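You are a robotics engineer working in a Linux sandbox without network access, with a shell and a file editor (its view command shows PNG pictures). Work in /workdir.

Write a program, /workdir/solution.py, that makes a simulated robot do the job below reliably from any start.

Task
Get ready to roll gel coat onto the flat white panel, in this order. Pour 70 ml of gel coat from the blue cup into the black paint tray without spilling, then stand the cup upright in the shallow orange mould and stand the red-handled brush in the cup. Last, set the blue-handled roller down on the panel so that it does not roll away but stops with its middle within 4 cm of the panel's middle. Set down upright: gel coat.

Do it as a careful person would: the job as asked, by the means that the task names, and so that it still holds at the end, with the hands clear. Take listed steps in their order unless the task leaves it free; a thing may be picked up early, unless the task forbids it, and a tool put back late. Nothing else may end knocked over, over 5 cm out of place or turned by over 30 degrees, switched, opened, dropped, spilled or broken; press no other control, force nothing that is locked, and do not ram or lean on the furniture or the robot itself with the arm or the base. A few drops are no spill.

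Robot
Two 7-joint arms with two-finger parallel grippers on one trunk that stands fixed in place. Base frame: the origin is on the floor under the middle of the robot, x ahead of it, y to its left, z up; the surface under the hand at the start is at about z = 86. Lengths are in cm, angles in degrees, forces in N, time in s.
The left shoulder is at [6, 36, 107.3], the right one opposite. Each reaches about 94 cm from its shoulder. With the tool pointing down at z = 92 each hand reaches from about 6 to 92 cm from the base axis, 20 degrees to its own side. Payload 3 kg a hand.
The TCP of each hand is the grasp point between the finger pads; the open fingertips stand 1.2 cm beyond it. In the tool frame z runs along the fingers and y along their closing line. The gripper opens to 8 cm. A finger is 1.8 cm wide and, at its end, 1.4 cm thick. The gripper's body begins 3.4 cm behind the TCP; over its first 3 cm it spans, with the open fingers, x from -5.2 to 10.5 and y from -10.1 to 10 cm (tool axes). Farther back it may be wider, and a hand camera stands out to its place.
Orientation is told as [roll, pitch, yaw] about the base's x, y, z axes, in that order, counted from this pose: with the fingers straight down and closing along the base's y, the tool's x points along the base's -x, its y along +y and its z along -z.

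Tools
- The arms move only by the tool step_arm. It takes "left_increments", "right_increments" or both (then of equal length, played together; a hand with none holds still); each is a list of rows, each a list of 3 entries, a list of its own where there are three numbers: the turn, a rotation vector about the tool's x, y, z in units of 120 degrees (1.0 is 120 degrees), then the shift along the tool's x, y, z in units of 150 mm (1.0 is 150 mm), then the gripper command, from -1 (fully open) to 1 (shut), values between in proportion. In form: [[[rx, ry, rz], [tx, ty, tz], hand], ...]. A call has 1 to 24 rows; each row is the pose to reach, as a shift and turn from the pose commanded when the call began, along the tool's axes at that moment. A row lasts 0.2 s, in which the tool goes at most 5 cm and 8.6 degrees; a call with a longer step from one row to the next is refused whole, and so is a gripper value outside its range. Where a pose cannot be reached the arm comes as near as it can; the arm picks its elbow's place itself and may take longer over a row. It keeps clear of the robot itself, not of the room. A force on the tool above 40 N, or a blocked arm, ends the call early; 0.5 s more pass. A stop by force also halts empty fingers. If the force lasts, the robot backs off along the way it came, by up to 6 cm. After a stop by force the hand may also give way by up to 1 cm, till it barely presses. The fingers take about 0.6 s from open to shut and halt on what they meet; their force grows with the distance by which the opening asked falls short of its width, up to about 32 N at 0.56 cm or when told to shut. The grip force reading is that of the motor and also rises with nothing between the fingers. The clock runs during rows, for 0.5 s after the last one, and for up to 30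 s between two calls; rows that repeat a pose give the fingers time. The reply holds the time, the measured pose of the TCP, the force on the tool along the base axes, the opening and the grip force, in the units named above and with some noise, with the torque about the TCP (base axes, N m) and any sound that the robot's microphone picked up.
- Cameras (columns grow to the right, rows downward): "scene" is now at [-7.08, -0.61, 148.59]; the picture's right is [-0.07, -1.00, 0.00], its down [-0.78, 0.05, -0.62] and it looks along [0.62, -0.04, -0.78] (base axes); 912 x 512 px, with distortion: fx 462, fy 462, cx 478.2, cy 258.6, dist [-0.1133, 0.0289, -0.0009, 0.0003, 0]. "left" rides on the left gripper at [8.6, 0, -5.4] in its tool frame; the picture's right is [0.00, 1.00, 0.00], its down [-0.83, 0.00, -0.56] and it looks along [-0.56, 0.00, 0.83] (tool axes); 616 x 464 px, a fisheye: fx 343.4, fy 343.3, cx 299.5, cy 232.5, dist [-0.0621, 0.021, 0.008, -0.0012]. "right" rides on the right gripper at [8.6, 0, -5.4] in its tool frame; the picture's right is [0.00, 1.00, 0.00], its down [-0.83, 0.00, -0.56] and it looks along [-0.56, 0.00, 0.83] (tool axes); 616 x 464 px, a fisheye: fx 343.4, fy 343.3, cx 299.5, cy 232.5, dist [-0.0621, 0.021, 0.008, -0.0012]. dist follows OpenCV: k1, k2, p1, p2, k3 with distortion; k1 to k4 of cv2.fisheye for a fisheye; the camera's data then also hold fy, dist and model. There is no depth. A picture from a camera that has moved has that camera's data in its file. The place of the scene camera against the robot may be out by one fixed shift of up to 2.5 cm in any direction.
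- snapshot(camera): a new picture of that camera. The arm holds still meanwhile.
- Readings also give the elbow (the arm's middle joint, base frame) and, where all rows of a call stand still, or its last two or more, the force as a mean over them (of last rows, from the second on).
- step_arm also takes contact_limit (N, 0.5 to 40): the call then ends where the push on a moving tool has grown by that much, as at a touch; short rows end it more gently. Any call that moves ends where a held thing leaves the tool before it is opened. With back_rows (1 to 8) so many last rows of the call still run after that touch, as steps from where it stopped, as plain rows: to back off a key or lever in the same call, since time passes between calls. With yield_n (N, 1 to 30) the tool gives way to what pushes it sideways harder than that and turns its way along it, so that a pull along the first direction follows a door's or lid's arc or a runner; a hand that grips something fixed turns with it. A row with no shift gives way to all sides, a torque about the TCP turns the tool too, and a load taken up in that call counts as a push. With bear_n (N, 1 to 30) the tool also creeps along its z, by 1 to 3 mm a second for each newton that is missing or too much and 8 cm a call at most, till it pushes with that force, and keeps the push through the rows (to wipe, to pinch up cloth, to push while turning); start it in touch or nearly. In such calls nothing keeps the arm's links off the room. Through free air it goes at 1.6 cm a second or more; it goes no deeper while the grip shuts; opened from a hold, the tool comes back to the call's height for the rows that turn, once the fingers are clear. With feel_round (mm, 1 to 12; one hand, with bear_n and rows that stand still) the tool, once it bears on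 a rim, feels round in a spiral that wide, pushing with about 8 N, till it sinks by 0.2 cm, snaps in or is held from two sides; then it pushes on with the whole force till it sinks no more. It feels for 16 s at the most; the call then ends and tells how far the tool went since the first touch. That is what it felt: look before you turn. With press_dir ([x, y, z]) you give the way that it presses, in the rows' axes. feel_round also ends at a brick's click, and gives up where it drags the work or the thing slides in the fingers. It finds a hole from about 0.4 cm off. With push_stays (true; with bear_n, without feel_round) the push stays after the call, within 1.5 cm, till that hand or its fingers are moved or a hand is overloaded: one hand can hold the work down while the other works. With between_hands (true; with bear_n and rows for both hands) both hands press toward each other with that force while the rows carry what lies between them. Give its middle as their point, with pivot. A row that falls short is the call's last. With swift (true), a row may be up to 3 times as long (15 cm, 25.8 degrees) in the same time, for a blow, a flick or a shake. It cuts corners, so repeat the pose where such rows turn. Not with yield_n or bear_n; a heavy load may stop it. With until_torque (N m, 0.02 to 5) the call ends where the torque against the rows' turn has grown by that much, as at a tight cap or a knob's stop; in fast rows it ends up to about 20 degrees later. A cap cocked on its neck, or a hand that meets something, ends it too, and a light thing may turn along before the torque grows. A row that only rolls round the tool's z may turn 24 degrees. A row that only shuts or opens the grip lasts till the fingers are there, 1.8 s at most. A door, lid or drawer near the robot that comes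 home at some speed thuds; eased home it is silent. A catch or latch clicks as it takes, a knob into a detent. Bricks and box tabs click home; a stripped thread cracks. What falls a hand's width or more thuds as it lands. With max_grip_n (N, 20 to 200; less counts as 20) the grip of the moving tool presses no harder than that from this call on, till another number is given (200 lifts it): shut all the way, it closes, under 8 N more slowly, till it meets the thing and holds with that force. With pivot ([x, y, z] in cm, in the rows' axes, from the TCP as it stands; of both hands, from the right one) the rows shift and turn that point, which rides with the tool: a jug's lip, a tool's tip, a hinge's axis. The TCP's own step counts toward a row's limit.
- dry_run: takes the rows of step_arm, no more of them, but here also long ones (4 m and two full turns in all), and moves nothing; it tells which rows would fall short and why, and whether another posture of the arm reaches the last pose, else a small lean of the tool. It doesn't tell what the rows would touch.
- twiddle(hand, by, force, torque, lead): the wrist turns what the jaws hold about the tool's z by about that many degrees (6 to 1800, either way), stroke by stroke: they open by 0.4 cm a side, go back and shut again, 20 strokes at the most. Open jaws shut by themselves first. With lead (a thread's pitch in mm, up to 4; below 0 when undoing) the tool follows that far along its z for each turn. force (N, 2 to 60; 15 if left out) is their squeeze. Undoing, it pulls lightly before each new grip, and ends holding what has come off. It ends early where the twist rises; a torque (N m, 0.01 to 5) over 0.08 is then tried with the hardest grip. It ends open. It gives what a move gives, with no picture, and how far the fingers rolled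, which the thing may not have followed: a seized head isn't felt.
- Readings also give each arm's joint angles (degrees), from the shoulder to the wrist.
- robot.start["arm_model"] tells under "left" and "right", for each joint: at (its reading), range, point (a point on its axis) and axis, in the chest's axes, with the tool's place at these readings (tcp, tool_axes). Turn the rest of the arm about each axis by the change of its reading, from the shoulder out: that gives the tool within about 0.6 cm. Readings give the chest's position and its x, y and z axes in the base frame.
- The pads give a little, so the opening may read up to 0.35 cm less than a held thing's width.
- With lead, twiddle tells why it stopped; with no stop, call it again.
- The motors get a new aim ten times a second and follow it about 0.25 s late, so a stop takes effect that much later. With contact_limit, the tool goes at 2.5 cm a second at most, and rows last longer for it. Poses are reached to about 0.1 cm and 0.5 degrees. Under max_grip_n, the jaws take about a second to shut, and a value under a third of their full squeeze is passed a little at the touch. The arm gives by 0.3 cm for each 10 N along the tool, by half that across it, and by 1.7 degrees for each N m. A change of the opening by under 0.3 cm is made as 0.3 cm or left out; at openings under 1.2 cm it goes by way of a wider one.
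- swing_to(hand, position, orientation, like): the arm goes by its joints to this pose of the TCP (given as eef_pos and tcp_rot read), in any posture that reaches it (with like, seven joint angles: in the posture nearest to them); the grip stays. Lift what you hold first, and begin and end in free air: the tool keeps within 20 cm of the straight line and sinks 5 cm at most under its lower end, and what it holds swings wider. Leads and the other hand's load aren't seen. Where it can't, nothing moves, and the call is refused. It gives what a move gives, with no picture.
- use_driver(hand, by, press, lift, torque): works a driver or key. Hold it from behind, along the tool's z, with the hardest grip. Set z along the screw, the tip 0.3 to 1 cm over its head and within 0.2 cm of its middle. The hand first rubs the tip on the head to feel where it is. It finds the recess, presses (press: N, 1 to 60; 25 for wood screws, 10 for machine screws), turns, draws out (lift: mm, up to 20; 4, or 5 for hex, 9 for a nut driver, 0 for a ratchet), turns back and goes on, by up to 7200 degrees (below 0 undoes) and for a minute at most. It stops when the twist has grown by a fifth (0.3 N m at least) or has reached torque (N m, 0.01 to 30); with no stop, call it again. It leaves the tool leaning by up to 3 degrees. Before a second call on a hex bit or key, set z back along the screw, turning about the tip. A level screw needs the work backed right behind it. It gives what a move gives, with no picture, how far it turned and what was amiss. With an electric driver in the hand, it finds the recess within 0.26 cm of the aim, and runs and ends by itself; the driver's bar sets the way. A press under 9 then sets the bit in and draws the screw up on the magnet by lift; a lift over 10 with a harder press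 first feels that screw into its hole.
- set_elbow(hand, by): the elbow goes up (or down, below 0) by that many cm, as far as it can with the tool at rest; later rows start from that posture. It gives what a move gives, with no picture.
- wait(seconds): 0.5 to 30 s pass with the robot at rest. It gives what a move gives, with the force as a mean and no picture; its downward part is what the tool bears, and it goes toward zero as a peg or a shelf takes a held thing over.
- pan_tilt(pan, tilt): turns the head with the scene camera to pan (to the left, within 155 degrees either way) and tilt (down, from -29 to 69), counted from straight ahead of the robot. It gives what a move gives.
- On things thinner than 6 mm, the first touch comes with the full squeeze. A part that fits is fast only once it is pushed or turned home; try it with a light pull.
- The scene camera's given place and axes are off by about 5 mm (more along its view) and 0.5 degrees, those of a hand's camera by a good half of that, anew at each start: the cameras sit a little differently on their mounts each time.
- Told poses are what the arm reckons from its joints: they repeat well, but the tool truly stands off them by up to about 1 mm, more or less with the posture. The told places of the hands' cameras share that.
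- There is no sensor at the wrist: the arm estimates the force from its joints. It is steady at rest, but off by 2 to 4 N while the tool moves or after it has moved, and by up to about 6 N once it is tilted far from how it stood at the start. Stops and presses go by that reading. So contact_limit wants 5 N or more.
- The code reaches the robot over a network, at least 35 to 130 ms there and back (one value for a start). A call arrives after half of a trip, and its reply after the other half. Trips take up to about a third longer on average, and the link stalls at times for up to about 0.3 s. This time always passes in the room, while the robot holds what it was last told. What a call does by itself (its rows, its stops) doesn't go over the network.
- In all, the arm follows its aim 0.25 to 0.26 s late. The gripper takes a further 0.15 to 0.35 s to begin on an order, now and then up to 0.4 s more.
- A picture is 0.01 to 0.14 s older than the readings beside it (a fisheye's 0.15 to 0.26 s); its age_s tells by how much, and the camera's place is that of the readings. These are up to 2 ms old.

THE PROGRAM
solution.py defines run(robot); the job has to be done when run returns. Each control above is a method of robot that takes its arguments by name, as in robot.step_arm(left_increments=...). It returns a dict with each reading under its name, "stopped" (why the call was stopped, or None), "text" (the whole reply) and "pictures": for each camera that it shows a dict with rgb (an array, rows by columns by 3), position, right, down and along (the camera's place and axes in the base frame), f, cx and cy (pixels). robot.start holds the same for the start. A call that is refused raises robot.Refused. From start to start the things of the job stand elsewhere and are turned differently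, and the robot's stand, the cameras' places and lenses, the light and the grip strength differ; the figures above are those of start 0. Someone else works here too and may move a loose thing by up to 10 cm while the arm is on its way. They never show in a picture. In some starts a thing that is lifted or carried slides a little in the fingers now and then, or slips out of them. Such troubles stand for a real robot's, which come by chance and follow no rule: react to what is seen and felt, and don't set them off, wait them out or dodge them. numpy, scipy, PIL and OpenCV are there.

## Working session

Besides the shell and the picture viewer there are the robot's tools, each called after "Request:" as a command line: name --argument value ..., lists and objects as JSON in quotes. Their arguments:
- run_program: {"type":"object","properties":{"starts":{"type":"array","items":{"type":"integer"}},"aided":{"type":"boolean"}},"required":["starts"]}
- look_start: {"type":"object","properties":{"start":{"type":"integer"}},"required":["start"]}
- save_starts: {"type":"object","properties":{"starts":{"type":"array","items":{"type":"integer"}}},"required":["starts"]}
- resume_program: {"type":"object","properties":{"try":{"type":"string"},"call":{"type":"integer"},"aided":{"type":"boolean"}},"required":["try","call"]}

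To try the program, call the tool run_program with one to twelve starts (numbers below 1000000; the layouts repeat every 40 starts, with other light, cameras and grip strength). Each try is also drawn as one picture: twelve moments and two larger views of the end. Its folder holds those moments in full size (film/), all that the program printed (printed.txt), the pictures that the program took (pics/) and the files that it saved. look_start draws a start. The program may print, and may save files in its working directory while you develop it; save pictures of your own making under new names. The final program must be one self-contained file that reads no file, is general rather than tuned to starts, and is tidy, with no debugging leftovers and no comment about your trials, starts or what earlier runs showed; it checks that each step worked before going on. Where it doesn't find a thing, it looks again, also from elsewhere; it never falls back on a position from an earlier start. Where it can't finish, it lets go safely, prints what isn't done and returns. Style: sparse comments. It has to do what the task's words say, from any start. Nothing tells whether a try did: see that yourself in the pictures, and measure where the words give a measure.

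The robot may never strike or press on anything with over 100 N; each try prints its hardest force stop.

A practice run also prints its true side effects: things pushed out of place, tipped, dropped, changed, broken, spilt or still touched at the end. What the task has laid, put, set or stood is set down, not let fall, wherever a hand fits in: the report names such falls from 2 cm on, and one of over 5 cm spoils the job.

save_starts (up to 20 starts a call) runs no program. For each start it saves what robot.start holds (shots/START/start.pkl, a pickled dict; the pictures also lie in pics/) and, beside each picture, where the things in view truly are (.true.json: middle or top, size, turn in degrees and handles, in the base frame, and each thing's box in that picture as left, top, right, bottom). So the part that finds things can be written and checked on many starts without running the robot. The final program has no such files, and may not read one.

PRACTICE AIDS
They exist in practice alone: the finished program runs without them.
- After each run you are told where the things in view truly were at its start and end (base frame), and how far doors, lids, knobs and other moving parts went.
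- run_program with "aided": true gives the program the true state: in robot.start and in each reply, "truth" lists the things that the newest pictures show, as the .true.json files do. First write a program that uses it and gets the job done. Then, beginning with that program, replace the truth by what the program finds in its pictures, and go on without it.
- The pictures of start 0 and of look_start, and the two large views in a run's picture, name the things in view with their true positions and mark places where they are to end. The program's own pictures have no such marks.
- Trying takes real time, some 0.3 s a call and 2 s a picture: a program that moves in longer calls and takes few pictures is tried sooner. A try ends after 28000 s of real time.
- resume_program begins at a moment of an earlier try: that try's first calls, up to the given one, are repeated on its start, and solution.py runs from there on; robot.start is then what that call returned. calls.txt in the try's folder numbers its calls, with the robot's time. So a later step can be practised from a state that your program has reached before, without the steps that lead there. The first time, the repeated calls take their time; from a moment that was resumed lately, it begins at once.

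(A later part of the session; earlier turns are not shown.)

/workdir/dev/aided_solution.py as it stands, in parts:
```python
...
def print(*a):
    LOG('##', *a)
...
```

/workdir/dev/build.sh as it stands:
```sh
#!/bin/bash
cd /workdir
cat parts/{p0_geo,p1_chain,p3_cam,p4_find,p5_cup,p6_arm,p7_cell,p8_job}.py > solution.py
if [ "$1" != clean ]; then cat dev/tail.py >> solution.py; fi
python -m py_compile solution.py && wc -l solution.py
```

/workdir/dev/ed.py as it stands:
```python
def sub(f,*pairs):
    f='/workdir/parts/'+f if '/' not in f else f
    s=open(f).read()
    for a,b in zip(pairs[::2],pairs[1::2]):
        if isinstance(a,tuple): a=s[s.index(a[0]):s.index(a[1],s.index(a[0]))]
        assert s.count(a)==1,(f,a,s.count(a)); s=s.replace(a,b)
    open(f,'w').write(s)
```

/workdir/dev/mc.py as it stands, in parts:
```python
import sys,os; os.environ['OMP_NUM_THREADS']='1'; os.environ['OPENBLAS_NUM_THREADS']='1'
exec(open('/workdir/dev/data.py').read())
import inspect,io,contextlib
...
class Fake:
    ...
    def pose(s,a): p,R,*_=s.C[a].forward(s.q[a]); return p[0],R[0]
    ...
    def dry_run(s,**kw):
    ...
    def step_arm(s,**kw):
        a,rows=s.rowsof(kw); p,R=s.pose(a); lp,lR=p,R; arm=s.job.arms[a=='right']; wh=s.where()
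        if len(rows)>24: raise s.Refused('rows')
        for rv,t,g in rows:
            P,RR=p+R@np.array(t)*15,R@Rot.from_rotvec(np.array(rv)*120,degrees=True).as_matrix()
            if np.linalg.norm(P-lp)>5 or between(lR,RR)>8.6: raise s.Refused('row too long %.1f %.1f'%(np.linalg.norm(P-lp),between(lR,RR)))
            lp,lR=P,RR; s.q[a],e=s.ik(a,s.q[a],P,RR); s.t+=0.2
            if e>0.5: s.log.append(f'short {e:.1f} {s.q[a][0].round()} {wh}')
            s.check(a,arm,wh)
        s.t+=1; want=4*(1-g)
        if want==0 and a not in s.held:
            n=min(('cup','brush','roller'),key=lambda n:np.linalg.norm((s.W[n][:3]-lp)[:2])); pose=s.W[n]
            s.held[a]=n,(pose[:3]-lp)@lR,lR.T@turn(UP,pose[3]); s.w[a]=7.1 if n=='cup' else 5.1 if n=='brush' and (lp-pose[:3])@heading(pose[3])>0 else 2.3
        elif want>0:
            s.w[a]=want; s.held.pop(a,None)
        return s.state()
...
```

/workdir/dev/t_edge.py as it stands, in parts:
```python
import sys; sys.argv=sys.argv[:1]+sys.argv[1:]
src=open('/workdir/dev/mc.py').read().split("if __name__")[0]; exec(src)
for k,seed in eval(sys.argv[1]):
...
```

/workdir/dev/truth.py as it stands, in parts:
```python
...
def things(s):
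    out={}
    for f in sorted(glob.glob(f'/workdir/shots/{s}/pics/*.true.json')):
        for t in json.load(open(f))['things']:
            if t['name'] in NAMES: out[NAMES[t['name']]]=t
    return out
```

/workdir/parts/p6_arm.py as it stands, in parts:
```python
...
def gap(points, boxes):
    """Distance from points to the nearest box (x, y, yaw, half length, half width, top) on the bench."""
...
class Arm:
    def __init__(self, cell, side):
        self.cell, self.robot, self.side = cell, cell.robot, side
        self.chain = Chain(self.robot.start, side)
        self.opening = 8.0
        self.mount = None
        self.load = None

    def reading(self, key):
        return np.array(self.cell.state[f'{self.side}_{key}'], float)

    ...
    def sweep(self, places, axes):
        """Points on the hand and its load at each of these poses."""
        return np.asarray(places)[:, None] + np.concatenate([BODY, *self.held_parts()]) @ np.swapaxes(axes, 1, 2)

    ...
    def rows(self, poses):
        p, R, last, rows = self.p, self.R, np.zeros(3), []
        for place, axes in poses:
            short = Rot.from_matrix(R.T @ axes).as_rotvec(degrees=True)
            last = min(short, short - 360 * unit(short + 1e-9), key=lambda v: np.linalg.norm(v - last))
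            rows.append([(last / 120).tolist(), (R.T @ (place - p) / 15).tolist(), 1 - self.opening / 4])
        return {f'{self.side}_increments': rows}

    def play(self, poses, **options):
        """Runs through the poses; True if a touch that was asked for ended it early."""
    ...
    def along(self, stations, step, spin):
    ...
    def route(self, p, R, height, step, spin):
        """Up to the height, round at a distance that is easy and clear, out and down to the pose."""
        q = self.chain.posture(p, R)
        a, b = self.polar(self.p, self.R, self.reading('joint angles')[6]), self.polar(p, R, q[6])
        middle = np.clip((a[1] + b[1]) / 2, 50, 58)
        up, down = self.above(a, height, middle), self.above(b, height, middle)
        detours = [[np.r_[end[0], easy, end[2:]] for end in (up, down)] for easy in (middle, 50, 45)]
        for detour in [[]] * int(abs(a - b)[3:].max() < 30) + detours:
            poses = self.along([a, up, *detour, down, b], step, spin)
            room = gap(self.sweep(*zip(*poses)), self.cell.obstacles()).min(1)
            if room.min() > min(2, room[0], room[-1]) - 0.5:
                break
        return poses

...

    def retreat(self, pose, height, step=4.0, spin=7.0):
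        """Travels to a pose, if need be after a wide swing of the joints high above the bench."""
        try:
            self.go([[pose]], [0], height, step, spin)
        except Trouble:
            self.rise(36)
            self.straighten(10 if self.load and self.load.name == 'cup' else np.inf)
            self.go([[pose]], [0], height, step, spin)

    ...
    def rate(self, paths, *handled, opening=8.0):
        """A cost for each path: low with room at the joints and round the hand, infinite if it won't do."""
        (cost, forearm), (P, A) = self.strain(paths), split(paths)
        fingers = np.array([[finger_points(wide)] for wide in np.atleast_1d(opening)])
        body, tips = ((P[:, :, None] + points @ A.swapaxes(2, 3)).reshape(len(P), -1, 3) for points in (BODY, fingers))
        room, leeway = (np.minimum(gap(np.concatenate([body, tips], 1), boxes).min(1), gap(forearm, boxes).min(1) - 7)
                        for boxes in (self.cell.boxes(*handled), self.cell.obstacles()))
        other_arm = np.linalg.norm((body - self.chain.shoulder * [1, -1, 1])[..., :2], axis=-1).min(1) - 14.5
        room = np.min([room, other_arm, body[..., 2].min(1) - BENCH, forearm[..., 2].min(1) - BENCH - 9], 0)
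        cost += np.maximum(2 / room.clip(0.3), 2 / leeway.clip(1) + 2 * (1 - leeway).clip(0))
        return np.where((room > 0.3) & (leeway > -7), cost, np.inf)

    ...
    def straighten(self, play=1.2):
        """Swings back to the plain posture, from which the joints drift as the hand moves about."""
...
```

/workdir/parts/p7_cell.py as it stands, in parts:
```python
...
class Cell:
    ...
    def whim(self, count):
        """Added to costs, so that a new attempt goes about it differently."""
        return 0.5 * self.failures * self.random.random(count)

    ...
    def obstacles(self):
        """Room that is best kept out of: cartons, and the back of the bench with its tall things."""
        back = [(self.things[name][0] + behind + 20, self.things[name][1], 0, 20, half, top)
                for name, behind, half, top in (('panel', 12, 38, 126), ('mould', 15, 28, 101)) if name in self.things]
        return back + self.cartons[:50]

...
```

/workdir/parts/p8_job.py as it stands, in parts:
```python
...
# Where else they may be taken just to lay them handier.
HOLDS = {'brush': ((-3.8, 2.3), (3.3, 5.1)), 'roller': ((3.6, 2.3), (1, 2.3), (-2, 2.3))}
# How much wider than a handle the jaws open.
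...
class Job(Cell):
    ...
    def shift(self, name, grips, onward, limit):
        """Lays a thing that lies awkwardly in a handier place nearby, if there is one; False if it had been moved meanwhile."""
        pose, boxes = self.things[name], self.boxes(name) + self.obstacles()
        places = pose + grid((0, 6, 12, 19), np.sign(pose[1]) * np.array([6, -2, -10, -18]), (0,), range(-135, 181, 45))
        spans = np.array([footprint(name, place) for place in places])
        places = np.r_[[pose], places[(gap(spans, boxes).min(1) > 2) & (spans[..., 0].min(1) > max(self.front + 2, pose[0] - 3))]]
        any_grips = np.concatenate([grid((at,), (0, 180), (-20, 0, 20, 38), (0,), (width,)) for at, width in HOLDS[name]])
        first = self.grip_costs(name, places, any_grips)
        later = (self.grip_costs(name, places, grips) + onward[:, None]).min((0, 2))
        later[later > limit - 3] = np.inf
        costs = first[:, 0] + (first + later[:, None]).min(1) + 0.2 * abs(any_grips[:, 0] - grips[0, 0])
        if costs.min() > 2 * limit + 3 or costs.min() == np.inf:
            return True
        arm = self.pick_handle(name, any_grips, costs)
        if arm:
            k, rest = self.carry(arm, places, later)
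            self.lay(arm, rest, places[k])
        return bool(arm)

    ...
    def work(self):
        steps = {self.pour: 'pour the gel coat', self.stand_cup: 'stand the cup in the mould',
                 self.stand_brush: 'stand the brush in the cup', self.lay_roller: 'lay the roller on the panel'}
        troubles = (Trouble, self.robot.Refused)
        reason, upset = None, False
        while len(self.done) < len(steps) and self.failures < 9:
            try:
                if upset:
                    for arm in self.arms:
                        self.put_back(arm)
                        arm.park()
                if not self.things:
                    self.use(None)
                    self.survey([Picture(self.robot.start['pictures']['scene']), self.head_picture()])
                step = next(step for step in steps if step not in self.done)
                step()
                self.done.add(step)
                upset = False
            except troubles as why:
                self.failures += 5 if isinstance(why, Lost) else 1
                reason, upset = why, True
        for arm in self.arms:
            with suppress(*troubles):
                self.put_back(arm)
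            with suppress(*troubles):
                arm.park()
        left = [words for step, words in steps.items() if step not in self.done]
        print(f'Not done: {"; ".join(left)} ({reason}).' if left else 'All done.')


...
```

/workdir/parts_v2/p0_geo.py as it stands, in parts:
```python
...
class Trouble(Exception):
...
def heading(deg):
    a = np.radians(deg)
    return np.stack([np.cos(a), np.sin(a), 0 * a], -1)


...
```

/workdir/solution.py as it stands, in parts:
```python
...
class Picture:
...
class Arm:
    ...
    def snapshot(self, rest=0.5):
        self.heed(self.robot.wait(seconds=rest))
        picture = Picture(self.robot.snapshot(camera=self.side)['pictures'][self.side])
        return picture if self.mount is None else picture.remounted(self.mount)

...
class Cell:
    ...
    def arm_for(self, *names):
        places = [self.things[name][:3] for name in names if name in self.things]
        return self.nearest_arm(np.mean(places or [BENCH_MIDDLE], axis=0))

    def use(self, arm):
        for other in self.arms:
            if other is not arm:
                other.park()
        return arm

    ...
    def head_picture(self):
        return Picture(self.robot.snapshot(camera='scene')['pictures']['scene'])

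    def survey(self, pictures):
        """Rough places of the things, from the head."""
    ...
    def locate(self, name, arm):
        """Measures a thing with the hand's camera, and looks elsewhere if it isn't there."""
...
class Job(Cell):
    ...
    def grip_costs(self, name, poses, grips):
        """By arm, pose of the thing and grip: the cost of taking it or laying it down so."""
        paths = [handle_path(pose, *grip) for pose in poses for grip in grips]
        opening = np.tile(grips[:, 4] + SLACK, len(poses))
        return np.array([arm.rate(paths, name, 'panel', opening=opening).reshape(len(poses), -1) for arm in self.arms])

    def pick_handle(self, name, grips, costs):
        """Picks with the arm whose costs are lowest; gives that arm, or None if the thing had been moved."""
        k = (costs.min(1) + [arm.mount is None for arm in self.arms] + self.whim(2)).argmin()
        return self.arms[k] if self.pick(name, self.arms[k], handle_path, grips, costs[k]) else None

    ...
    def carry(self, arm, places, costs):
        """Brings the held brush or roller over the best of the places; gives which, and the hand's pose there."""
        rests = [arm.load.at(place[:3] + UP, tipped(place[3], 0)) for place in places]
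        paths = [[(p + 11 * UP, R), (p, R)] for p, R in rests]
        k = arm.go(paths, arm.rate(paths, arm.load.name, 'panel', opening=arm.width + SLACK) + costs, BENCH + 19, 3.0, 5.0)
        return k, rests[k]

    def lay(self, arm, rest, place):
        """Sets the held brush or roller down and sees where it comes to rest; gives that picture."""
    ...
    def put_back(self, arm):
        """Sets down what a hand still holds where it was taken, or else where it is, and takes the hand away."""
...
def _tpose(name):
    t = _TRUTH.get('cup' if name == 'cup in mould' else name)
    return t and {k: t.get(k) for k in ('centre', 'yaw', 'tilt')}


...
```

```bash
cd /workdir; rm -rf parts_v3; cp -r parts parts_v3; python - <<'E'
import sys; sys.path.insert(0,'/workdir/dev')
from ed import sub
sub('p6_arm.py',
"""        self.load = None

    def reading""","""        self.load = None
        self.balks = 0

    def reading""",
('''        for detour in [[]] * int(''','''    def retreat('''),
'''        detours.insert(0 if abs(a - b)[3:].max() < 30 else 1, [])
        for detour in detours:
            poses = self.along([a, up, *detour, down, b], step, spin)
            points = self.sweep(*zip(*poses))
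            room, leeway = gap(points, self.cell.obstacles()).min(1), self.from_other_arm(points)
            if room.min() > min(2, room[0], room[-1]) - 0.5 and leeway.min() > min(1, leeway[0], leeway[-1]) - 0.3:
                break
        return poses

    def from_other_arm(self, points):
        """For each set of points, the room that is left to the other arm's shoulder."""
        return np.linalg.norm((points - self.chain.shoulder * [1, -1, 1])[..., :2], axis=-1).min(1) - 14.5

    def reaches(self, route, onward=()):
        poses = route[::-(1 + len(route) // 18)][::-1] + list(onward)
        try:
            return not any('fall short' in key for key in self.robot.dry_run(**self.rows(poses)))
        except self.robot.Refused:
            return False

    def travel(self, route):
        for leg in np.array_split(np.arange(len(route)), 1 + len(route) // 15):
            self.play([route[i] for i in leg])
            self.straighten()

    def go(self, paths, costs, height=108.0, step=4.0, spin=7.0):
        """Travels to the start of the cheapest path that a dry run passes, if need be in two stages; tells which that is."""
        self.straighten()
        order = [k for k in np.argsort(costs + self.cell.whim(len(costs))) if costs[k] < np.inf]
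        for again in (False, True)[:2 * len(order)]:
            for k in order[:5] + order[5::1 + len(order) // 16]:
                route = self.route(*paths[k][0], height, step, spin)
                if self.reaches(route, paths[k][1:]):
                    self.travel(route)
                    return k
            route = self.route(*paths[order[0]][0], height, step, spin)
            route = route[:1 + 2 * len(route) // 3]
            if again or not self.reaches(route):
                break
            self.travel(route)
        self.balks += 1
        raise Trouble(f'the {self.side} arm has no way there')

''',
"""        other_arm = np.linalg.norm((body - self.chain.shoulder * [1, -1, 1])[..., :2], axis=-1).min(1) - 14.5
        room = np.min([room, other_arm, body""","""        room = np.min([room, self.from_other_arm(body), body""",
"""        cost += np.maximum(2 / room.clip(0.3), 2 / leeway.clip(1) + 2 * (1 - leeway).clip(0))
""","""        cost += np.maximum(2 / room.clip(0.3), 2 / leeway.clip(1) + 2 * (1 - leeway).clip(0)) + 2 * self.balks
""")
sub('p8_job.py',
"'brush': ((-3.8, 2.3), (3.3, 5.1))","'brush': ((-3.8, 2.3), (-8.3, 3), (3.3, 5.1))",
"(0, 180), (-20, 0, 20, 38), (0,)","(0, 180), (-20, 0, 20, 38, 47), (0,)",
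"""                self.done.add(step)
""","""                self.done.add(step)
                for arm in self.arms:
                    arm.balks = 0
""")
E
dev/build.sh; time python dev/mc.py "[(0,102),(8,102),(8,103),(9,103),(12,101),(19,103),(20,102),(22,101),(23,101),(0,201),(0,202),(1,201),(5,201),(6,202),(8,201),(8,202),(9,201),(12,202),(19,202),(21,201),(22,202),(23,202),(24,201),(22,200)]" | cut -c1-450
```

```text
1539 solution.py
 0/102 FAIL t=490 ['stand_brush: the grip on the brush is wrong @stand_brush>take_handle>shift>pick_handle>pick', 'stand_brush: the grip on the brush is wrong @stand_brush>take_handle>shift>pick_handle>pick']  []
      cu(44,17,178) tr(46,-5,173) mo(59,35,177) br(27,39,-80) ro(48,-38,-40) pa(76,-2,165)
 8/102 ok   t=409  {('body', 'brush'): (0.2, 'pick<stand_brush')} 
 8/103 ok   t=473 ['stand_brush: the right arm has no way there @stand_brush>go'] {('body', 'brush'): (0.2, 'pick<stand_brush')} ['dry short 2/16 [ 62.  58.   5.  20.  24. 102.  92.] go<stand_brush', 'dry short 3/17 [ 54.  56.  35.  28.  -6. 100.  89.] go<stand_brush']
      cu(29,19,70) tr(42,-8,96) mo(56,35,-90) br(26,38,155) ro(25,-38,-20) pa(67,-15,176)
 9/103 FAIL t=376 ['stand_brush: the right arm has no way there @stand_brush>take_handle>pick_handle>pick>go']  ['dry short 0/20 [  62.   32.   17.   75.  -30.   69. -103.] go<pick<stand_brush', 'dry short 0/21 [  62.   32.   17.   75.  -30.   69. -103.] go<pick<stand_brush']
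      cu(55,8,12) tr(32,-15,7) mo(56,30,-90) br(31,39,106) ro(30,-49,10) pa(61,-18,172)
12/101 ok   t=430 ['stand_brush: the right arm has no way there @stand_brush>take_handle>pick_handle>pick>go'] {('body', 'brush'): (0.2, 'pick<stand_brush'), ('load', 'fan'): (-0.6, 'go<lay_roller')} ['dry short 1/20 [ 72.  13.   2. 101. -23.  65. -89.] go<pick<stand_brush', 'dry short 0/19 [ 73.  19.   2.  92. -22.  67. -90.] go<pick<stand_brush']
      cu(54,15,-50) tr(42,-13,-179) mo(58,41,-89) br(31,34,95) ro(70,-30,-100) pa(74,-5,2)
19/103 ok   t=490 ['stand_brush: the right arm has no way there @stand_brush>take_handle>shift>pick_handle>pick>go'] {('body', 'brush'): (0.2, 'pick<shift<stand_brush'), ('shift', 'brush'): 'left'} ['dry short 15/20 [ 161.  -27.  -88.  128.  -12.   21. -209.] go<pick<shift<stand_brush', 'dry short 15/20 [ 161.  -34.  -89.  132.  -17.   11. -209.] go<pick<shift<stand_brush']
      cu(37,9,-56) tr(39,-18,173) mo(62,18,85) br(25,29,-76) ro(40,-63,83) pa(69,-23,-179)
20/102 ok   t=465 ['lay_roller: the right arm has no way there @lay_roller>carry>go'] {'draw': [2.0, 3.0]} ['dry short 14/16 [ 26.  62. -42.  42.  54.  85. -59.] go<lay_roller', 'dry short 9/10 [ 13.  86. -56.   8.  73.  87. -51.] go<lay_roller']
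      cu(51,17,-174) tr(58,-13,-9) mo(76,26,-91) br(48,31,170) ro(59,-42,-10) pa(87,-13,0)
22/101 FAIL t=603 ['stand_brush: the grip on the brush is wrong @stand_brush>take_handle>shift>pick_handle>pick', 'stand_brush: the grip on the brush is wrong @stand_brush>take_handle>shift>pick_handle>pick']  []
      cu(17,1,-75) tr(36,-26,-64) mo(55,16,-94) br(20,26,59) ro(52,-54,-90) pa(67,-23,0)
23/101 ok   t=442  {('body', 'brush'): (-0.6, 'pick<shift<stand_brush'), ('shift', 'brush'): 'left', 'draw': [-3.0, 2.0]} 
 0/201 ok   t=510 ['stand_brush: the right arm has no way there @stand_brush>take_handle>pick_handle>pick>go'] {('shift', 'brush'): 'right', 'draw': [4.0, 7.0]} ['dry short 11/17 [ 64.  24.   9.  82.  -8.  85. -22.] go<pick<stand_brush', 'dry short 4/12 [ 64.  24.   9.  82.  -8.  85. -22.] go<pick<stand_brush']
      cu(51,17,160) tr(46,-5,173) mo(59,35,177) br(32,30,-84) ro(51,-46,-26) pa(76,-2,165)
 0/202 ok   t=609 ['stand_brush: the right arm has no way there @stand_brush>take_handle>pick_handle>pick>go', 'stand_brush: the right arm has no way there @stand_brush>take_handle>pick_handle>pick>go'] {('body', 'brush'): (0.2, 'pick<shift<stand_brush'), ('shift', 'brush'): 'left', 'draw': [4.0, 7.0]} ['dry short 12/18 [ 63.  24.   9.  83.  -7.  85. -14.] go<pick<stand_brush', 'dry short 4/12 [ 63.  24.   9.  83.  -7.  85. -14.] go<pick<stand_br
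      cu(51,17,160) tr(46,-5,173) mo(59,35,177) br(32,29,-93) ro(51,-46,-26) pa(76,-2,165)
 1/201 ok   t=392  {('body', 'brush'): (0.2, 'pick<stand_brush')} 
 5/201 ok   t=493 ['stand_brush: the right arm fell short @stand_brush>go>travel>play'] {'draw': [-0.0, 8.0]} ['short 2.3 [ 63.  52.   9.  26.  -1. 127.  14.] go<stand_brush', 'short 4.6 [ 63.  52.  10.  26.  -2. 127.  14.] go<stand_brush']
      cu(48,16,-62) tr(50,-15,-90) mo(58,40,176) br(29,23,-124) ro(46,-56,27) pa(78,-24,1)
 6/202 ok   t=386  {('body', 'brush'): (0.2, 'pick<stand_brush')} 
 8/201 FAIL t=544 ['stand_brush: the grip on the brush is wrong @stand_brush>take_handle>shift>pick_handle>pick', 'stand_brush: the grip on the brush is wrong @stand_brush>take_handle>shift>pick_handle>pick']  []
      cu(38,16,77) tr(42,-8,96) mo(56,35,-90) br(23,38,100) ro(30,-37,-24) pa(67,-15,176)
 8/202 ok   t=446 ['stand_brush: the right arm has no way there @stand_brush>take_handle>pick_handle>pick>go'] {('body', 'brush'): (0.2, 'pick<stand_brush'), 'draw': [-3.0, -2.0]} ['dry short 15/20 [44. 38. 30. 73. 21. 76. 82.] go<pick<stand_brush', 'dry short 10/19 [59. 19.  6. 95. 37. 75. 70.] go<pick<stand_brush']
      cu(38,16,77) tr(42,-8,96) mo(56,35,-90) br(24,40,162) ro(30,-37,-24) pa(67,-15,176)
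 9/201 FAIL t=624 ['stand_brush: the grip on the brush is wrong @stand_brush>take_handle>shift>pick_handle>pick', 'stand_brush: the grip on the brush is wrong @stand_brush>take_handle>shift>pick_handle>pick']  []
      cu(46,9,-5) tr(32,-15,7) mo(56,30,-90) br(21,33,89) ro(40,-50,21) pa(61,-18,172)
12/202 FAIL t=534 ['stand_brush: the grip on the brush is wrong @stand_brush>take_handle>shift>pick_handle>pick', 'stand_brush: the grip on the brush is wrong @stand_brush>take_handle>shift>pick_handle>pick']  ['dry short 11/16 [ 154.  -30.  -83.  130.  -16.   23. -208.] go<pick<shift<stand_brush', 'dry short 0/16 [ 71.  19.   3.  92. -12.  68. -99.] go<pick<shift<stand_brush']
      cu(61,19,-59) tr(42,-13,-179) mo(58,41,-89) br(26,38,106) ro(64,-34,-93) pa(74,-5,2)
19/202 FAIL t=509 ['stand_brush: the grip on the brush is wrong @stand_brush>take_handle>shift>pick_handle>pick', 'stand_brush: the grip on the brush is wrong @stand_brush>take_handle>shift>pick_handle>pick']  []
      cu(43,8,-42) tr(39,-18,173) mo(62,18,85) br(27,30,-107) ro(38,-59,81) pa(69,-23,-179)
22/202 FAIL t=604 ['stand_brush: the grip on the brush is wrong @stand_brush>take_handle>shift>pick_handle>pick', 'stand_brush: the grip on the brush is wrong @stand_brush>take_handle>shift>pick_handle>pick']  []
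      cu(26,6,-63) tr(36,-26,-64) mo(55,16,-94) br(22,25,52) ro(52,-54,-90) pa(67,-23,0)
23/202 ok   t=446 ['stand_brush: the right arm has no way there @stand_brush>take_handle>pick_handle>pick>go'] {('body', 'brush'): (0.2, 'pick<stand_brush'), 'draw': [10.0, 6.0]} ['dry short 10/15 [ 53.  37.  20.  65.   7. 103.  41.] go<pick<stand_brush', 'dry short 10/15 [ 54.  38.  21.  64.   4. 100.  42.] go<pick<stand_brush']
      cu(54,10,-13) tr(30,-12,-93) mo(56,30,-90) br(24,28,-149) ro(41,-40,-52) pa(60,-9,-80)
24/201 ok   t=455  {('shift', 'brush'): 'right', ('tips', 'flap'): (-0.3, 'pick<lay_roller'), ('body', 'flap'): (-3.9, 'pick<lay_roller'), ('link', 'flap'): (-1.1, 'pick<lay_roller'), 'draw': [6.0, 10.0]} 1
22/200 ok   t=435  {('body', 'brush'): (0.2, 'pick<shift<stand_brush'), ('shift', 'brush'): 'right', ('link', 'flap'): (-1.2, 'pick<lay_roller'), 'draw': [14.0, 8.0]} 
16 of 24
real	3m25.636s
user	6m42.115s
sys	0m2.684s
```

```bash
cd /workdir; python - <<'E'
import sys; sys.path.insert(0,'/workdir/dev')
from ed import sub
sub('p6_arm.py',
"""        detours = [[np.r_[end[0], easy, end[2:]] for end in (up, down)] for easy in (middle, 50, 45)]
""","""        detours = [[np.r_[share * end[0], easy, end[2:]] for end in (up, down)]
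                   for share, easy in ((1, middle), (0.75, middle), (1, 50), (1, 45), (0.75, 45))]
""",
"""        for detour in detours:
            poses = self.along([a, up, *detour, down, b], step, spin)
            points = self.sweep(*zip(*poses))
            room, leeway = gap(points, self.cell.obstacles()).min(1), self.from_other_arm(points)
            if room.min() > min(2, room[0], room[-1]) - 0.5 and leeway.min() > min(1, leeway[0], leeway[-1]) - 0.3:
                break
        return poses
""","""        tried = []
        for detour in detours:
            poses = self.along([a, up, *detour, down, b], step, spin)
            points = self.sweep(*zip(*poses))
            rooms = gap(points, self.cell.obstacles()).min(1), self.from_other_arm(points)
            tried.append((sum(min(2, room[0], room[-1]) - min(2, room.min()) for room in rooms), poses))
            if tried[-1][0] < 0.5:
                break
        return min(tried, key=lambda entry: entry[0])[1]
""")
sub('/workdir/dev/mc.py',"(lp-pose[:3])@heading(pose[3])>0 else 2.3","(lp-pose[:3])@heading(pose[3])>0 else 3.0 if n=='brush' and (lp-pose[:3])@heading(pose[3])<-6 else 2.3")
E
dev/build.sh; time python dev/mc.py "[(0,102),(8,103),(9,103),(12,101),(19,103),(20,102),(22,101),(0,201),(0,202),(5,201),(8,201),(8,202),(9,201),(12,202),(19,202),(22,202),(23,202),(15,0)]" | cut -c1-450
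```

```text
1542 solution.py
 8/103 ok   t=473 ['stand_brush: the right arm has no way there @stand_brush>go'] {('body', 'brush'): (0.2, 'pick<stand_brush')} ['dry short 2/16 [ 62.  58.   9.  20.  20. 102.  92.] go<stand_brush', 'dry short 3/17 [ 54.  56.  35.  28.  -6. 100.  89.] go<stand_brush']
      cu(29,19,70) tr(42,-8,96) mo(56,35,-90) br(26,38,155) ro(25,-38,-20) pa(67,-15,176)
 9/103 ok   t=510 ['stand_brush: the right arm has no way there @stand_brush>take_handle>pick_handle>pick>go'] {('body', 'brush'): (0.2, 'pick<stand_brush')} ['dry short 13/19 [ 162.  -43.  -91.  114.  -44.   44. -191.] go<pick<stand_brush', 'dry short 13/20 [ 163.  -62.  -87.  109.  -64.   51. -180.] go<pick<stand_brush']
      cu(55,8,12) tr(32,-15,7) mo(56,30,-90) br(31,39,106) ro(30,-49,10) pa(61,-18,172)
12/101 ok   t=437 ['stand_brush: the right arm has no way there @stand_brush>take_handle>pick_handle>pick>go'] {('body', 'brush'): (0.2, 'pick<stand_brush'), ('load', 'fan'): (-0.6, 'go<lay_roller')} ['dry short 13/19 [ 162.  -39.  -96.  111.  -49.   39. -173.] go<pick<stand_brush', 'dry short 13/19 [ 164.  -49.  -90.  106.  -59.   53. -169.] go<pick<stand_brush']
      cu(54,15,-50) tr(42,-13,-179) mo(58,41,-89) br(31,34,95) ro(70,-30,-100) pa(74,-5,2)
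19/103 ok   t=490 ['stand_brush: the right arm has no way there @stand_brush>take_handle>shift>pick_handle>pick>go'] {('body', 'brush'): (0.2, 'pick<shift<stand_brush'), ('shift', 'brush'): 'left'} ['dry short 10/15 [ 159.  -27.  -90.  128.  -12.   21. -209.] go<pick<shift<stand_brush', 'dry short 11/16 [ 158.  -34.  -90.  132.  -17.   10. -209.] go<pick<shift<stand_brush']
      cu(37,9,-56) tr(39,-18,173) mo(62,18,85) br(25,29,-76) ro(40,-63,83) pa(69,-23,-179)
20/102 ok   t=465 ['lay_roller: the right arm has no way there @lay_roller>carry>go'] {'draw': [2.0, 3.0]} ['dry short 14/16 [ 26.  62. -42.  42.  54.  85. -59.] go<lay_roller', 'dry short 9/10 [ 13.  86. -56.   8.  73.  87. -51.] go<lay_roller']
      cu(51,17,-174) tr(58,-13,-9) mo(76,26,-91) br(48,31,170) ro(59,-42,-10) pa(87,-13,0)
22/101 ok   t=425  {('shift', 'brush'): 'left', ('link', 'flap'): (-1.2, 'pick<lay_roller'), 'draw': [14.0, 8.0]} 
 0/201 ok   t=515 ['stand_brush: the right arm has no way there @stand_brush>take_handle>pick_handle>pick>go'] {('shift', 'brush'): 'right', 'draw': [4.0, 7.0]} ['dry short 12/17 [ 71.  47.   1.  45.  -6.  99. -25.] go<pick<stand_brush', 'dry short 6/12 [ 71.  47.   1.  45.  -6.  99. -25.] go<pick<stand_brush']
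      cu(51,17,160) tr(46,-5,173) mo(59,35,177) br(32,30,-84) ro(51,-46,-26) pa(76,-2,165)
 0/202 ok   t=596 ['stand_brush: the right arm has no way there @stand_brush>go', 'stand_brush: the right arm has no way there @stand_brush>go'] {('shift', 'brush'): 'left', 'draw': [4.0, 7.0]} ['dry short 3/14 [ 71.  42.   0.  43.  -4. 106. -17.] go<stand_brush', 'dry short 3/15 [ 70.  41.   0.  49.  -4. 101. -17.] go<stand_brush']
      cu(51,17,160) tr(46,-5,173) mo(59,35,177) br(32,29,-93) ro(51,-46,-26) pa(76,-2,165)
 5/201 ok   t=493 ['stand_brush: the right arm fell short @stand_brush>go>travel>play'] {'draw': [-0.0, 8.0]} ['short 2.3 [ 63.  52.   9.  26.  -1. 127.  14.] go<stand_brush', 'short 4.6 [ 63.  52.  10.  26.  -2. 127.  14.] go<stand_brush']
      cu(48,16,-62) tr(50,-15,-90) mo(58,40,176) br(29,23,-124) ro(46,-56,27) pa(78,-24,1)
 8/202 ok   t=473 ['stand_brush: the right arm has no way there @stand_brush>go'] {('body', 'brush'): (0.2, 'pick<stand_brush'), 'draw': [-3.0, -2.0]} ['dry short 1/16 [59. 49. 11. 51. 30. 85. 81.] go<stand_brush', 'dry short 2/18 [59. 49. 11. 51. 30. 85. 81.] go<stand_brush']
      cu(38,16,77) tr(42,-8,96) mo(56,35,-90) br(24,40,162) ro(30,-37,-24) pa(67,-15,176)
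22/202 ok   t=421  {('shift', 'brush'): 'left', ('link', 'flap'): (-1.2, 'pick<lay_roller'), 'draw': [14.0, 8.0]} 
23/202 ok   t=469 ['stand_brush: the right arm has no way there @stand_brush>go'] {('body', 'brush'): (0.2, 'pick<stand_brush'), 'draw': [10.0, 6.0]} ['dry short 1/17 [ 63.  43.   5.  54.  14. 106.  38.] go<stand_brush', 'dry short 1/18 [ 63.  43.   5.  54.  14. 106.  38.] go<stand_brush']
      cu(54,10,-13) tr(30,-12,-93) mo(56,30,-90) br(24,28,-149) ro(41,-40,-52) pa(60,-9,-80)
15/0 ok   t=387  {('body', 'fan'): (-1.2, 'go<view<lay_roller'), 'draw': [6.0, 10.0]} 
18 of 18
real	2m37.995s
user	5m9.337s
sys	0m1.703s
```

```bash
cd /workdir; dev/build.sh; cat >> solution.py <<'E'


def _run0(robot):
    job = Job(robot)
    job.use(None)
    job.survey([Picture(robot.start['pictures']['scene']), job.head_picture()])
    for name, grip in (('brush', (-8.3, 0, 47, 0, 3)), ('brush', (3.3, 180, 47, 0, 5.1)), ('brush', (3.3, 0, 20, 0, 5.1)),
                       ('brush', (-8.3, 180, 20, 0, 3)), ('roller', (-2, 0, 47, 0, 2.3)), ('roller', (-2, 180, 20, 0, 2.3))):
        try:
            job.locate(name, job.arm_for(name))
            grips = np.array([grip], float)
            pose = job.things[name].copy()
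            costs = job.grip_costs(name, [pose], grips)[:, 0]
            arm = job.pick_handle(name, grips, costs)
            if arm is None:
                print(name, grip, 'moved')
                continue
            w = arm.width
            places = np.array([pose + [0, 0, 0, 10]])
            k, rest = job.carry(arm, places, np.zeros(1))
            robot.snapshot(camera='scene')
            t = _tpose(name)
            job.lay(arm, rest, places[k].copy())
            print(name, grip, costs.round(1), arm.side, w, t, (job.things[name] - places[k]).round(1))
        except Trouble as e:
            print(name, grip, 'trouble', e)
            for arm in job.arms:
                job.put_back(arm)
                arm.balks = 0
E
```

```text
1542 solution.py
```

Request:
run_program --starts '[87,85]' --aided true

```text
start 87: the program ran to its end; ended at 338 s after 205 calls; force stops 0; side effects: none; picture: runs/032_start87/film.png
truly, at the start (base frame, cm): gel coat cup middle [59.0, 17.4, 91.0], turned 105.0 degrees; paint tray middle [57.6, -12.2, 89.2], turned 2.0 degrees; mould top [69.2, 46.9, 86.6], turned -89.0 degrees; laminating brush middle [46.8, 38.7, 86.8], turned -58.0 degrees; resin roller middle [46.0, -42.1, 87.2], turned -92.0 degrees; fibreglass panel middle [87.0, -19.9, 86.6], turned -178.0 degrees; hatch mould middle [69.2, 46.9, 87.3], turned -89.0 degrees
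truly, at the end (base frame, cm): gel coat cup middle [59.0, 17.4, 91.0], turned 105.0 degrees; paint tray middle [57.6, -12.2, 89.2], turned 2.0 degrees; mould top [69.2, 46.9, 86.6], turned -89.0 degrees; laminating brush middle [47.2, 38.7, 86.8], turned -28.0 degrees; resin roller middle [47.1, -41.6, 87.2], turned -82.0 degrees; fibreglass panel middle [87.0, -19.9, 86.6], turned -178.0 degrees; roller drum middle [48.3, -53.8, 87.2], turned to 52.5 degrees (shut 0.0, open 360.0); vice jaw middle [40.0, 92.0, 93.0], slid to 0.0 (shut 0.0, open 8.0); vice screw bar middle [32.5, 92.0, 90.6], turned to 0.0 degrees (shut 0.0, open 200.0)
truly, parts that move: vice jaw slides from 0 (shut) to 80 (open) mm: 0 at the start, 0 to 0 on the way, 0 at the end; left carton flap turns from 0 (shut) to 190 (open) degrees: 200.2 at the start, 200.2 to 200.2 on the way, 200.2 at the end; roller drum turns from 0 (shut) to 360 (open) degrees: 0.9 at the start, -49.6 to 52.5 on the way, 52.5 at the end; front carton flap turns from 0 (shut) to 190 (open) degrees: 214.2 at the start, 214.2 to 214.2 on the way, 214.2 at the end; vice screw bar turns from 0 (shut) to 200 (open) degrees: 0 at the start, 0 to 0 on the way, 0 at the end
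brush (-8.3, 0, 47, 0, 3) [[4.1]
 [inf]] left 3.06 {'centre': [46.7, 39.0, 97.9], 'yaw': -48.0, 'tilt': 1} [-0.1  0.2  0.  -0.3]
brush (3.3, 180, 47, 0, 5.1) trouble the left arm has no way there
brush (3.3, 0, 20, 0, 5.1) [[2.6]
 [inf]] left 5.06 {'centre': [46.9, 38.7, 97.9], 'yaw': -38.0, 'tilt': 0} [ 0.2 -0.2  0.   0.1]
brush (-8.3, 180, 20, 0, 3) [[ 2.]
 [inf]] left 3.04 {'centre': [47.1, 38.7, 97.8], 'yaw': -28.0, 'tilt': 0} [ 0.4 -0.1  0.   0.1]
roller (-2, 0, 47, 0, 2.3) trouble the left arm has no way there
roller (-2, 180, 20, 0, 2.3) [[inf]
 [2.8]] right 2.32 {'centre': [47.1, -40.9, 94.5], 'yaw': -82.0, 'tilt': 23} [-0.1  0.3  0.  -0.4]

start 85: the program ran to its end; ended at 254 s after 161 calls; force stops 0; side effects: none; picture: runs/032_start85/film.png
truly, at the start (base frame, cm): gel coat cup middle [48.4, 16.0, 91.0], turned -62.0 degrees; paint tray middle [50.0, -15.0, 89.2], turned -90.0 degrees; mould top [58.2, 40.3, 86.6], turned 176.0 degrees; laminating brush middle [39.0, 20.0, 86.8], turned -90.0 degrees; resin roller middle [52.1, -53.2, 87.2], turned 27.0 degrees; fibreglass panel middle [78.5, -23.8, 86.6], turned 1.0 degrees; hatch mould middle [58.2, 40.3, 87.3], turned 176.0 degrees
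truly, at the end (base frame, cm): gel coat cup middle [48.4, 16.0, 91.0], turned -62.0 degrees; paint tray middle [50.0, -15.0, 89.2], turned -90.0 degrees; mould top [58.2, 40.3, 86.6], turned 176.0 degrees; laminating brush middle [39.1, 19.7, 86.8], turned -80.0 degrees; resin roller middle [52.2, -52.6, 87.2], turned 36.0 degrees; fibreglass panel middle [78.5, -23.8, 86.6], turned 1.0 degrees; left carton flap middle [69.1, -70.0, 99.0], turned to 200.2 degrees (shut 0.0, open 190.0); roller drum middle [62.4, -45.9, 87.2], turned to 37.6 degrees (shut 0.0, open 360.0); vice jaw middle [30.0, 87.0, 93.0], slid to 0.0 (shut 0.0, open 8.0); wiring bag middle [68.3, -87.2, 96.7]; wiring bag middle [68.3, -87.2, 92.8], turned -89.0 degrees; front carton flap middle [47.0, -95.3, 97.9], turned to 214.2 degrees (shut 0.0, open 190.0); wiring bag middle [68.3, -87.2, 88.5], turned -89.0 degrees; black cable middle [85.5, -44.9, 86.4]
truly, parts that move: vice jaw slides from 0 (shut) to 80 (open) mm: 0 at the start, 0 to 0 on the way, 0 at the end; left carton flap turns from 0 (shut) to 190 (open) degrees: 200.2 at the start, 200.2 to 200.2 on the way, 200.2 at the end; roller drum turns from 0 (shut) to 360 (open) degrees: 1.3 at the start, -141.8 to 39.5 on the way, 37.6 at the end; front carton flap turns from 0 (shut) to 190 (open) degrees: 214.2 at the start, 214.2 to 214.2 on the way, 214.2 at the end; vice screw bar turns from 0 (shut) to 200 (open) degrees: 0 at the start, 0 to 0 on the way, 0 at the end; back carton flap turns from 0 (shut) to 190 (open) degrees: 6.7 at the start, 6.7 to 6.7 on the way, 6.7 at the end
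brush (-8.3, 0, 47, 0, 3) trouble the left arm has no way there
brush (3.3, 180, 47, 0, 5.1) trouble the left arm has no way there
brush (3.3, 0, 20, 0, 5.1) trouble the left arm has no way there
brush (-8.3, 180, 20, 0, 3) [[3.1]
 [3.2]] left 3.03 {'centre': [38.9, 19.8, 97.9], 'yaw': -80.0, 'tilt': 1} [ 0.1 -0.3  0.   0.3]
roller (-2, 0, 47, 0, 2.3) [[inf]
 [3.8]] right 2.35 {'centre': [50.6, -53.0, 93.4], 'yaw': 37.0, 'tilt': 30} [ 0.1  0.1  0.  -0.3]
roller (-2, 180, 20, 0, 2.3) [[inf]
 [1.4]] right 2.35 {'centre': [50.5, -51.7, 95.2], 'yaw': 46.0, 'tilt': 17} [  0.6  -0.4   0.  -11. ]
```

```bash
cd /workdir; ls; wc -l parts/*; grep -n "HOLDS" parts/*.py; cat dev/build.sh
```

```text
__pycache__
dev
parts
parts_old
parts_v1
parts_v2
parts_v3
pics
runs
shots
solution.py
start0
   62 parts/p0_geo.py
   53 parts/p1_chain.py
  129 parts/p3_cam.py
  132 parts/p4_find.py
  119 parts/p5_cup.py
  308 parts/p6_arm.py
  149 parts/p7_cell.py
  473 parts/p8_job.py
 1425 total
parts/p8_job.py:12:HOLDS = {'brush': ((-3.8, 2.3), (-8.3, 3), (3.3, 5.1)), 'roller': ((3.6, 2.3), (1, 2.3), (-2, 2.3))}
parts/p8_job.py:313:        any_grips = np.concatenate([grid((at,), (0, 180), (-20, 0, 20, 38, 47), (0,), (width,)) for at, width in HOLDS[name]])
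#!/bin/bash
cd /workdir
cat parts/{p0_geo,p1_chain,p3_cam,p4_find,p5_cup,p6_arm,p7_cell,p8_job}.py > solution.py
if [ "$1" != clean ]; then cat dev/tail.py >> solution.py; fi
python -m py_compile solution.py && wc -l solution.py
```

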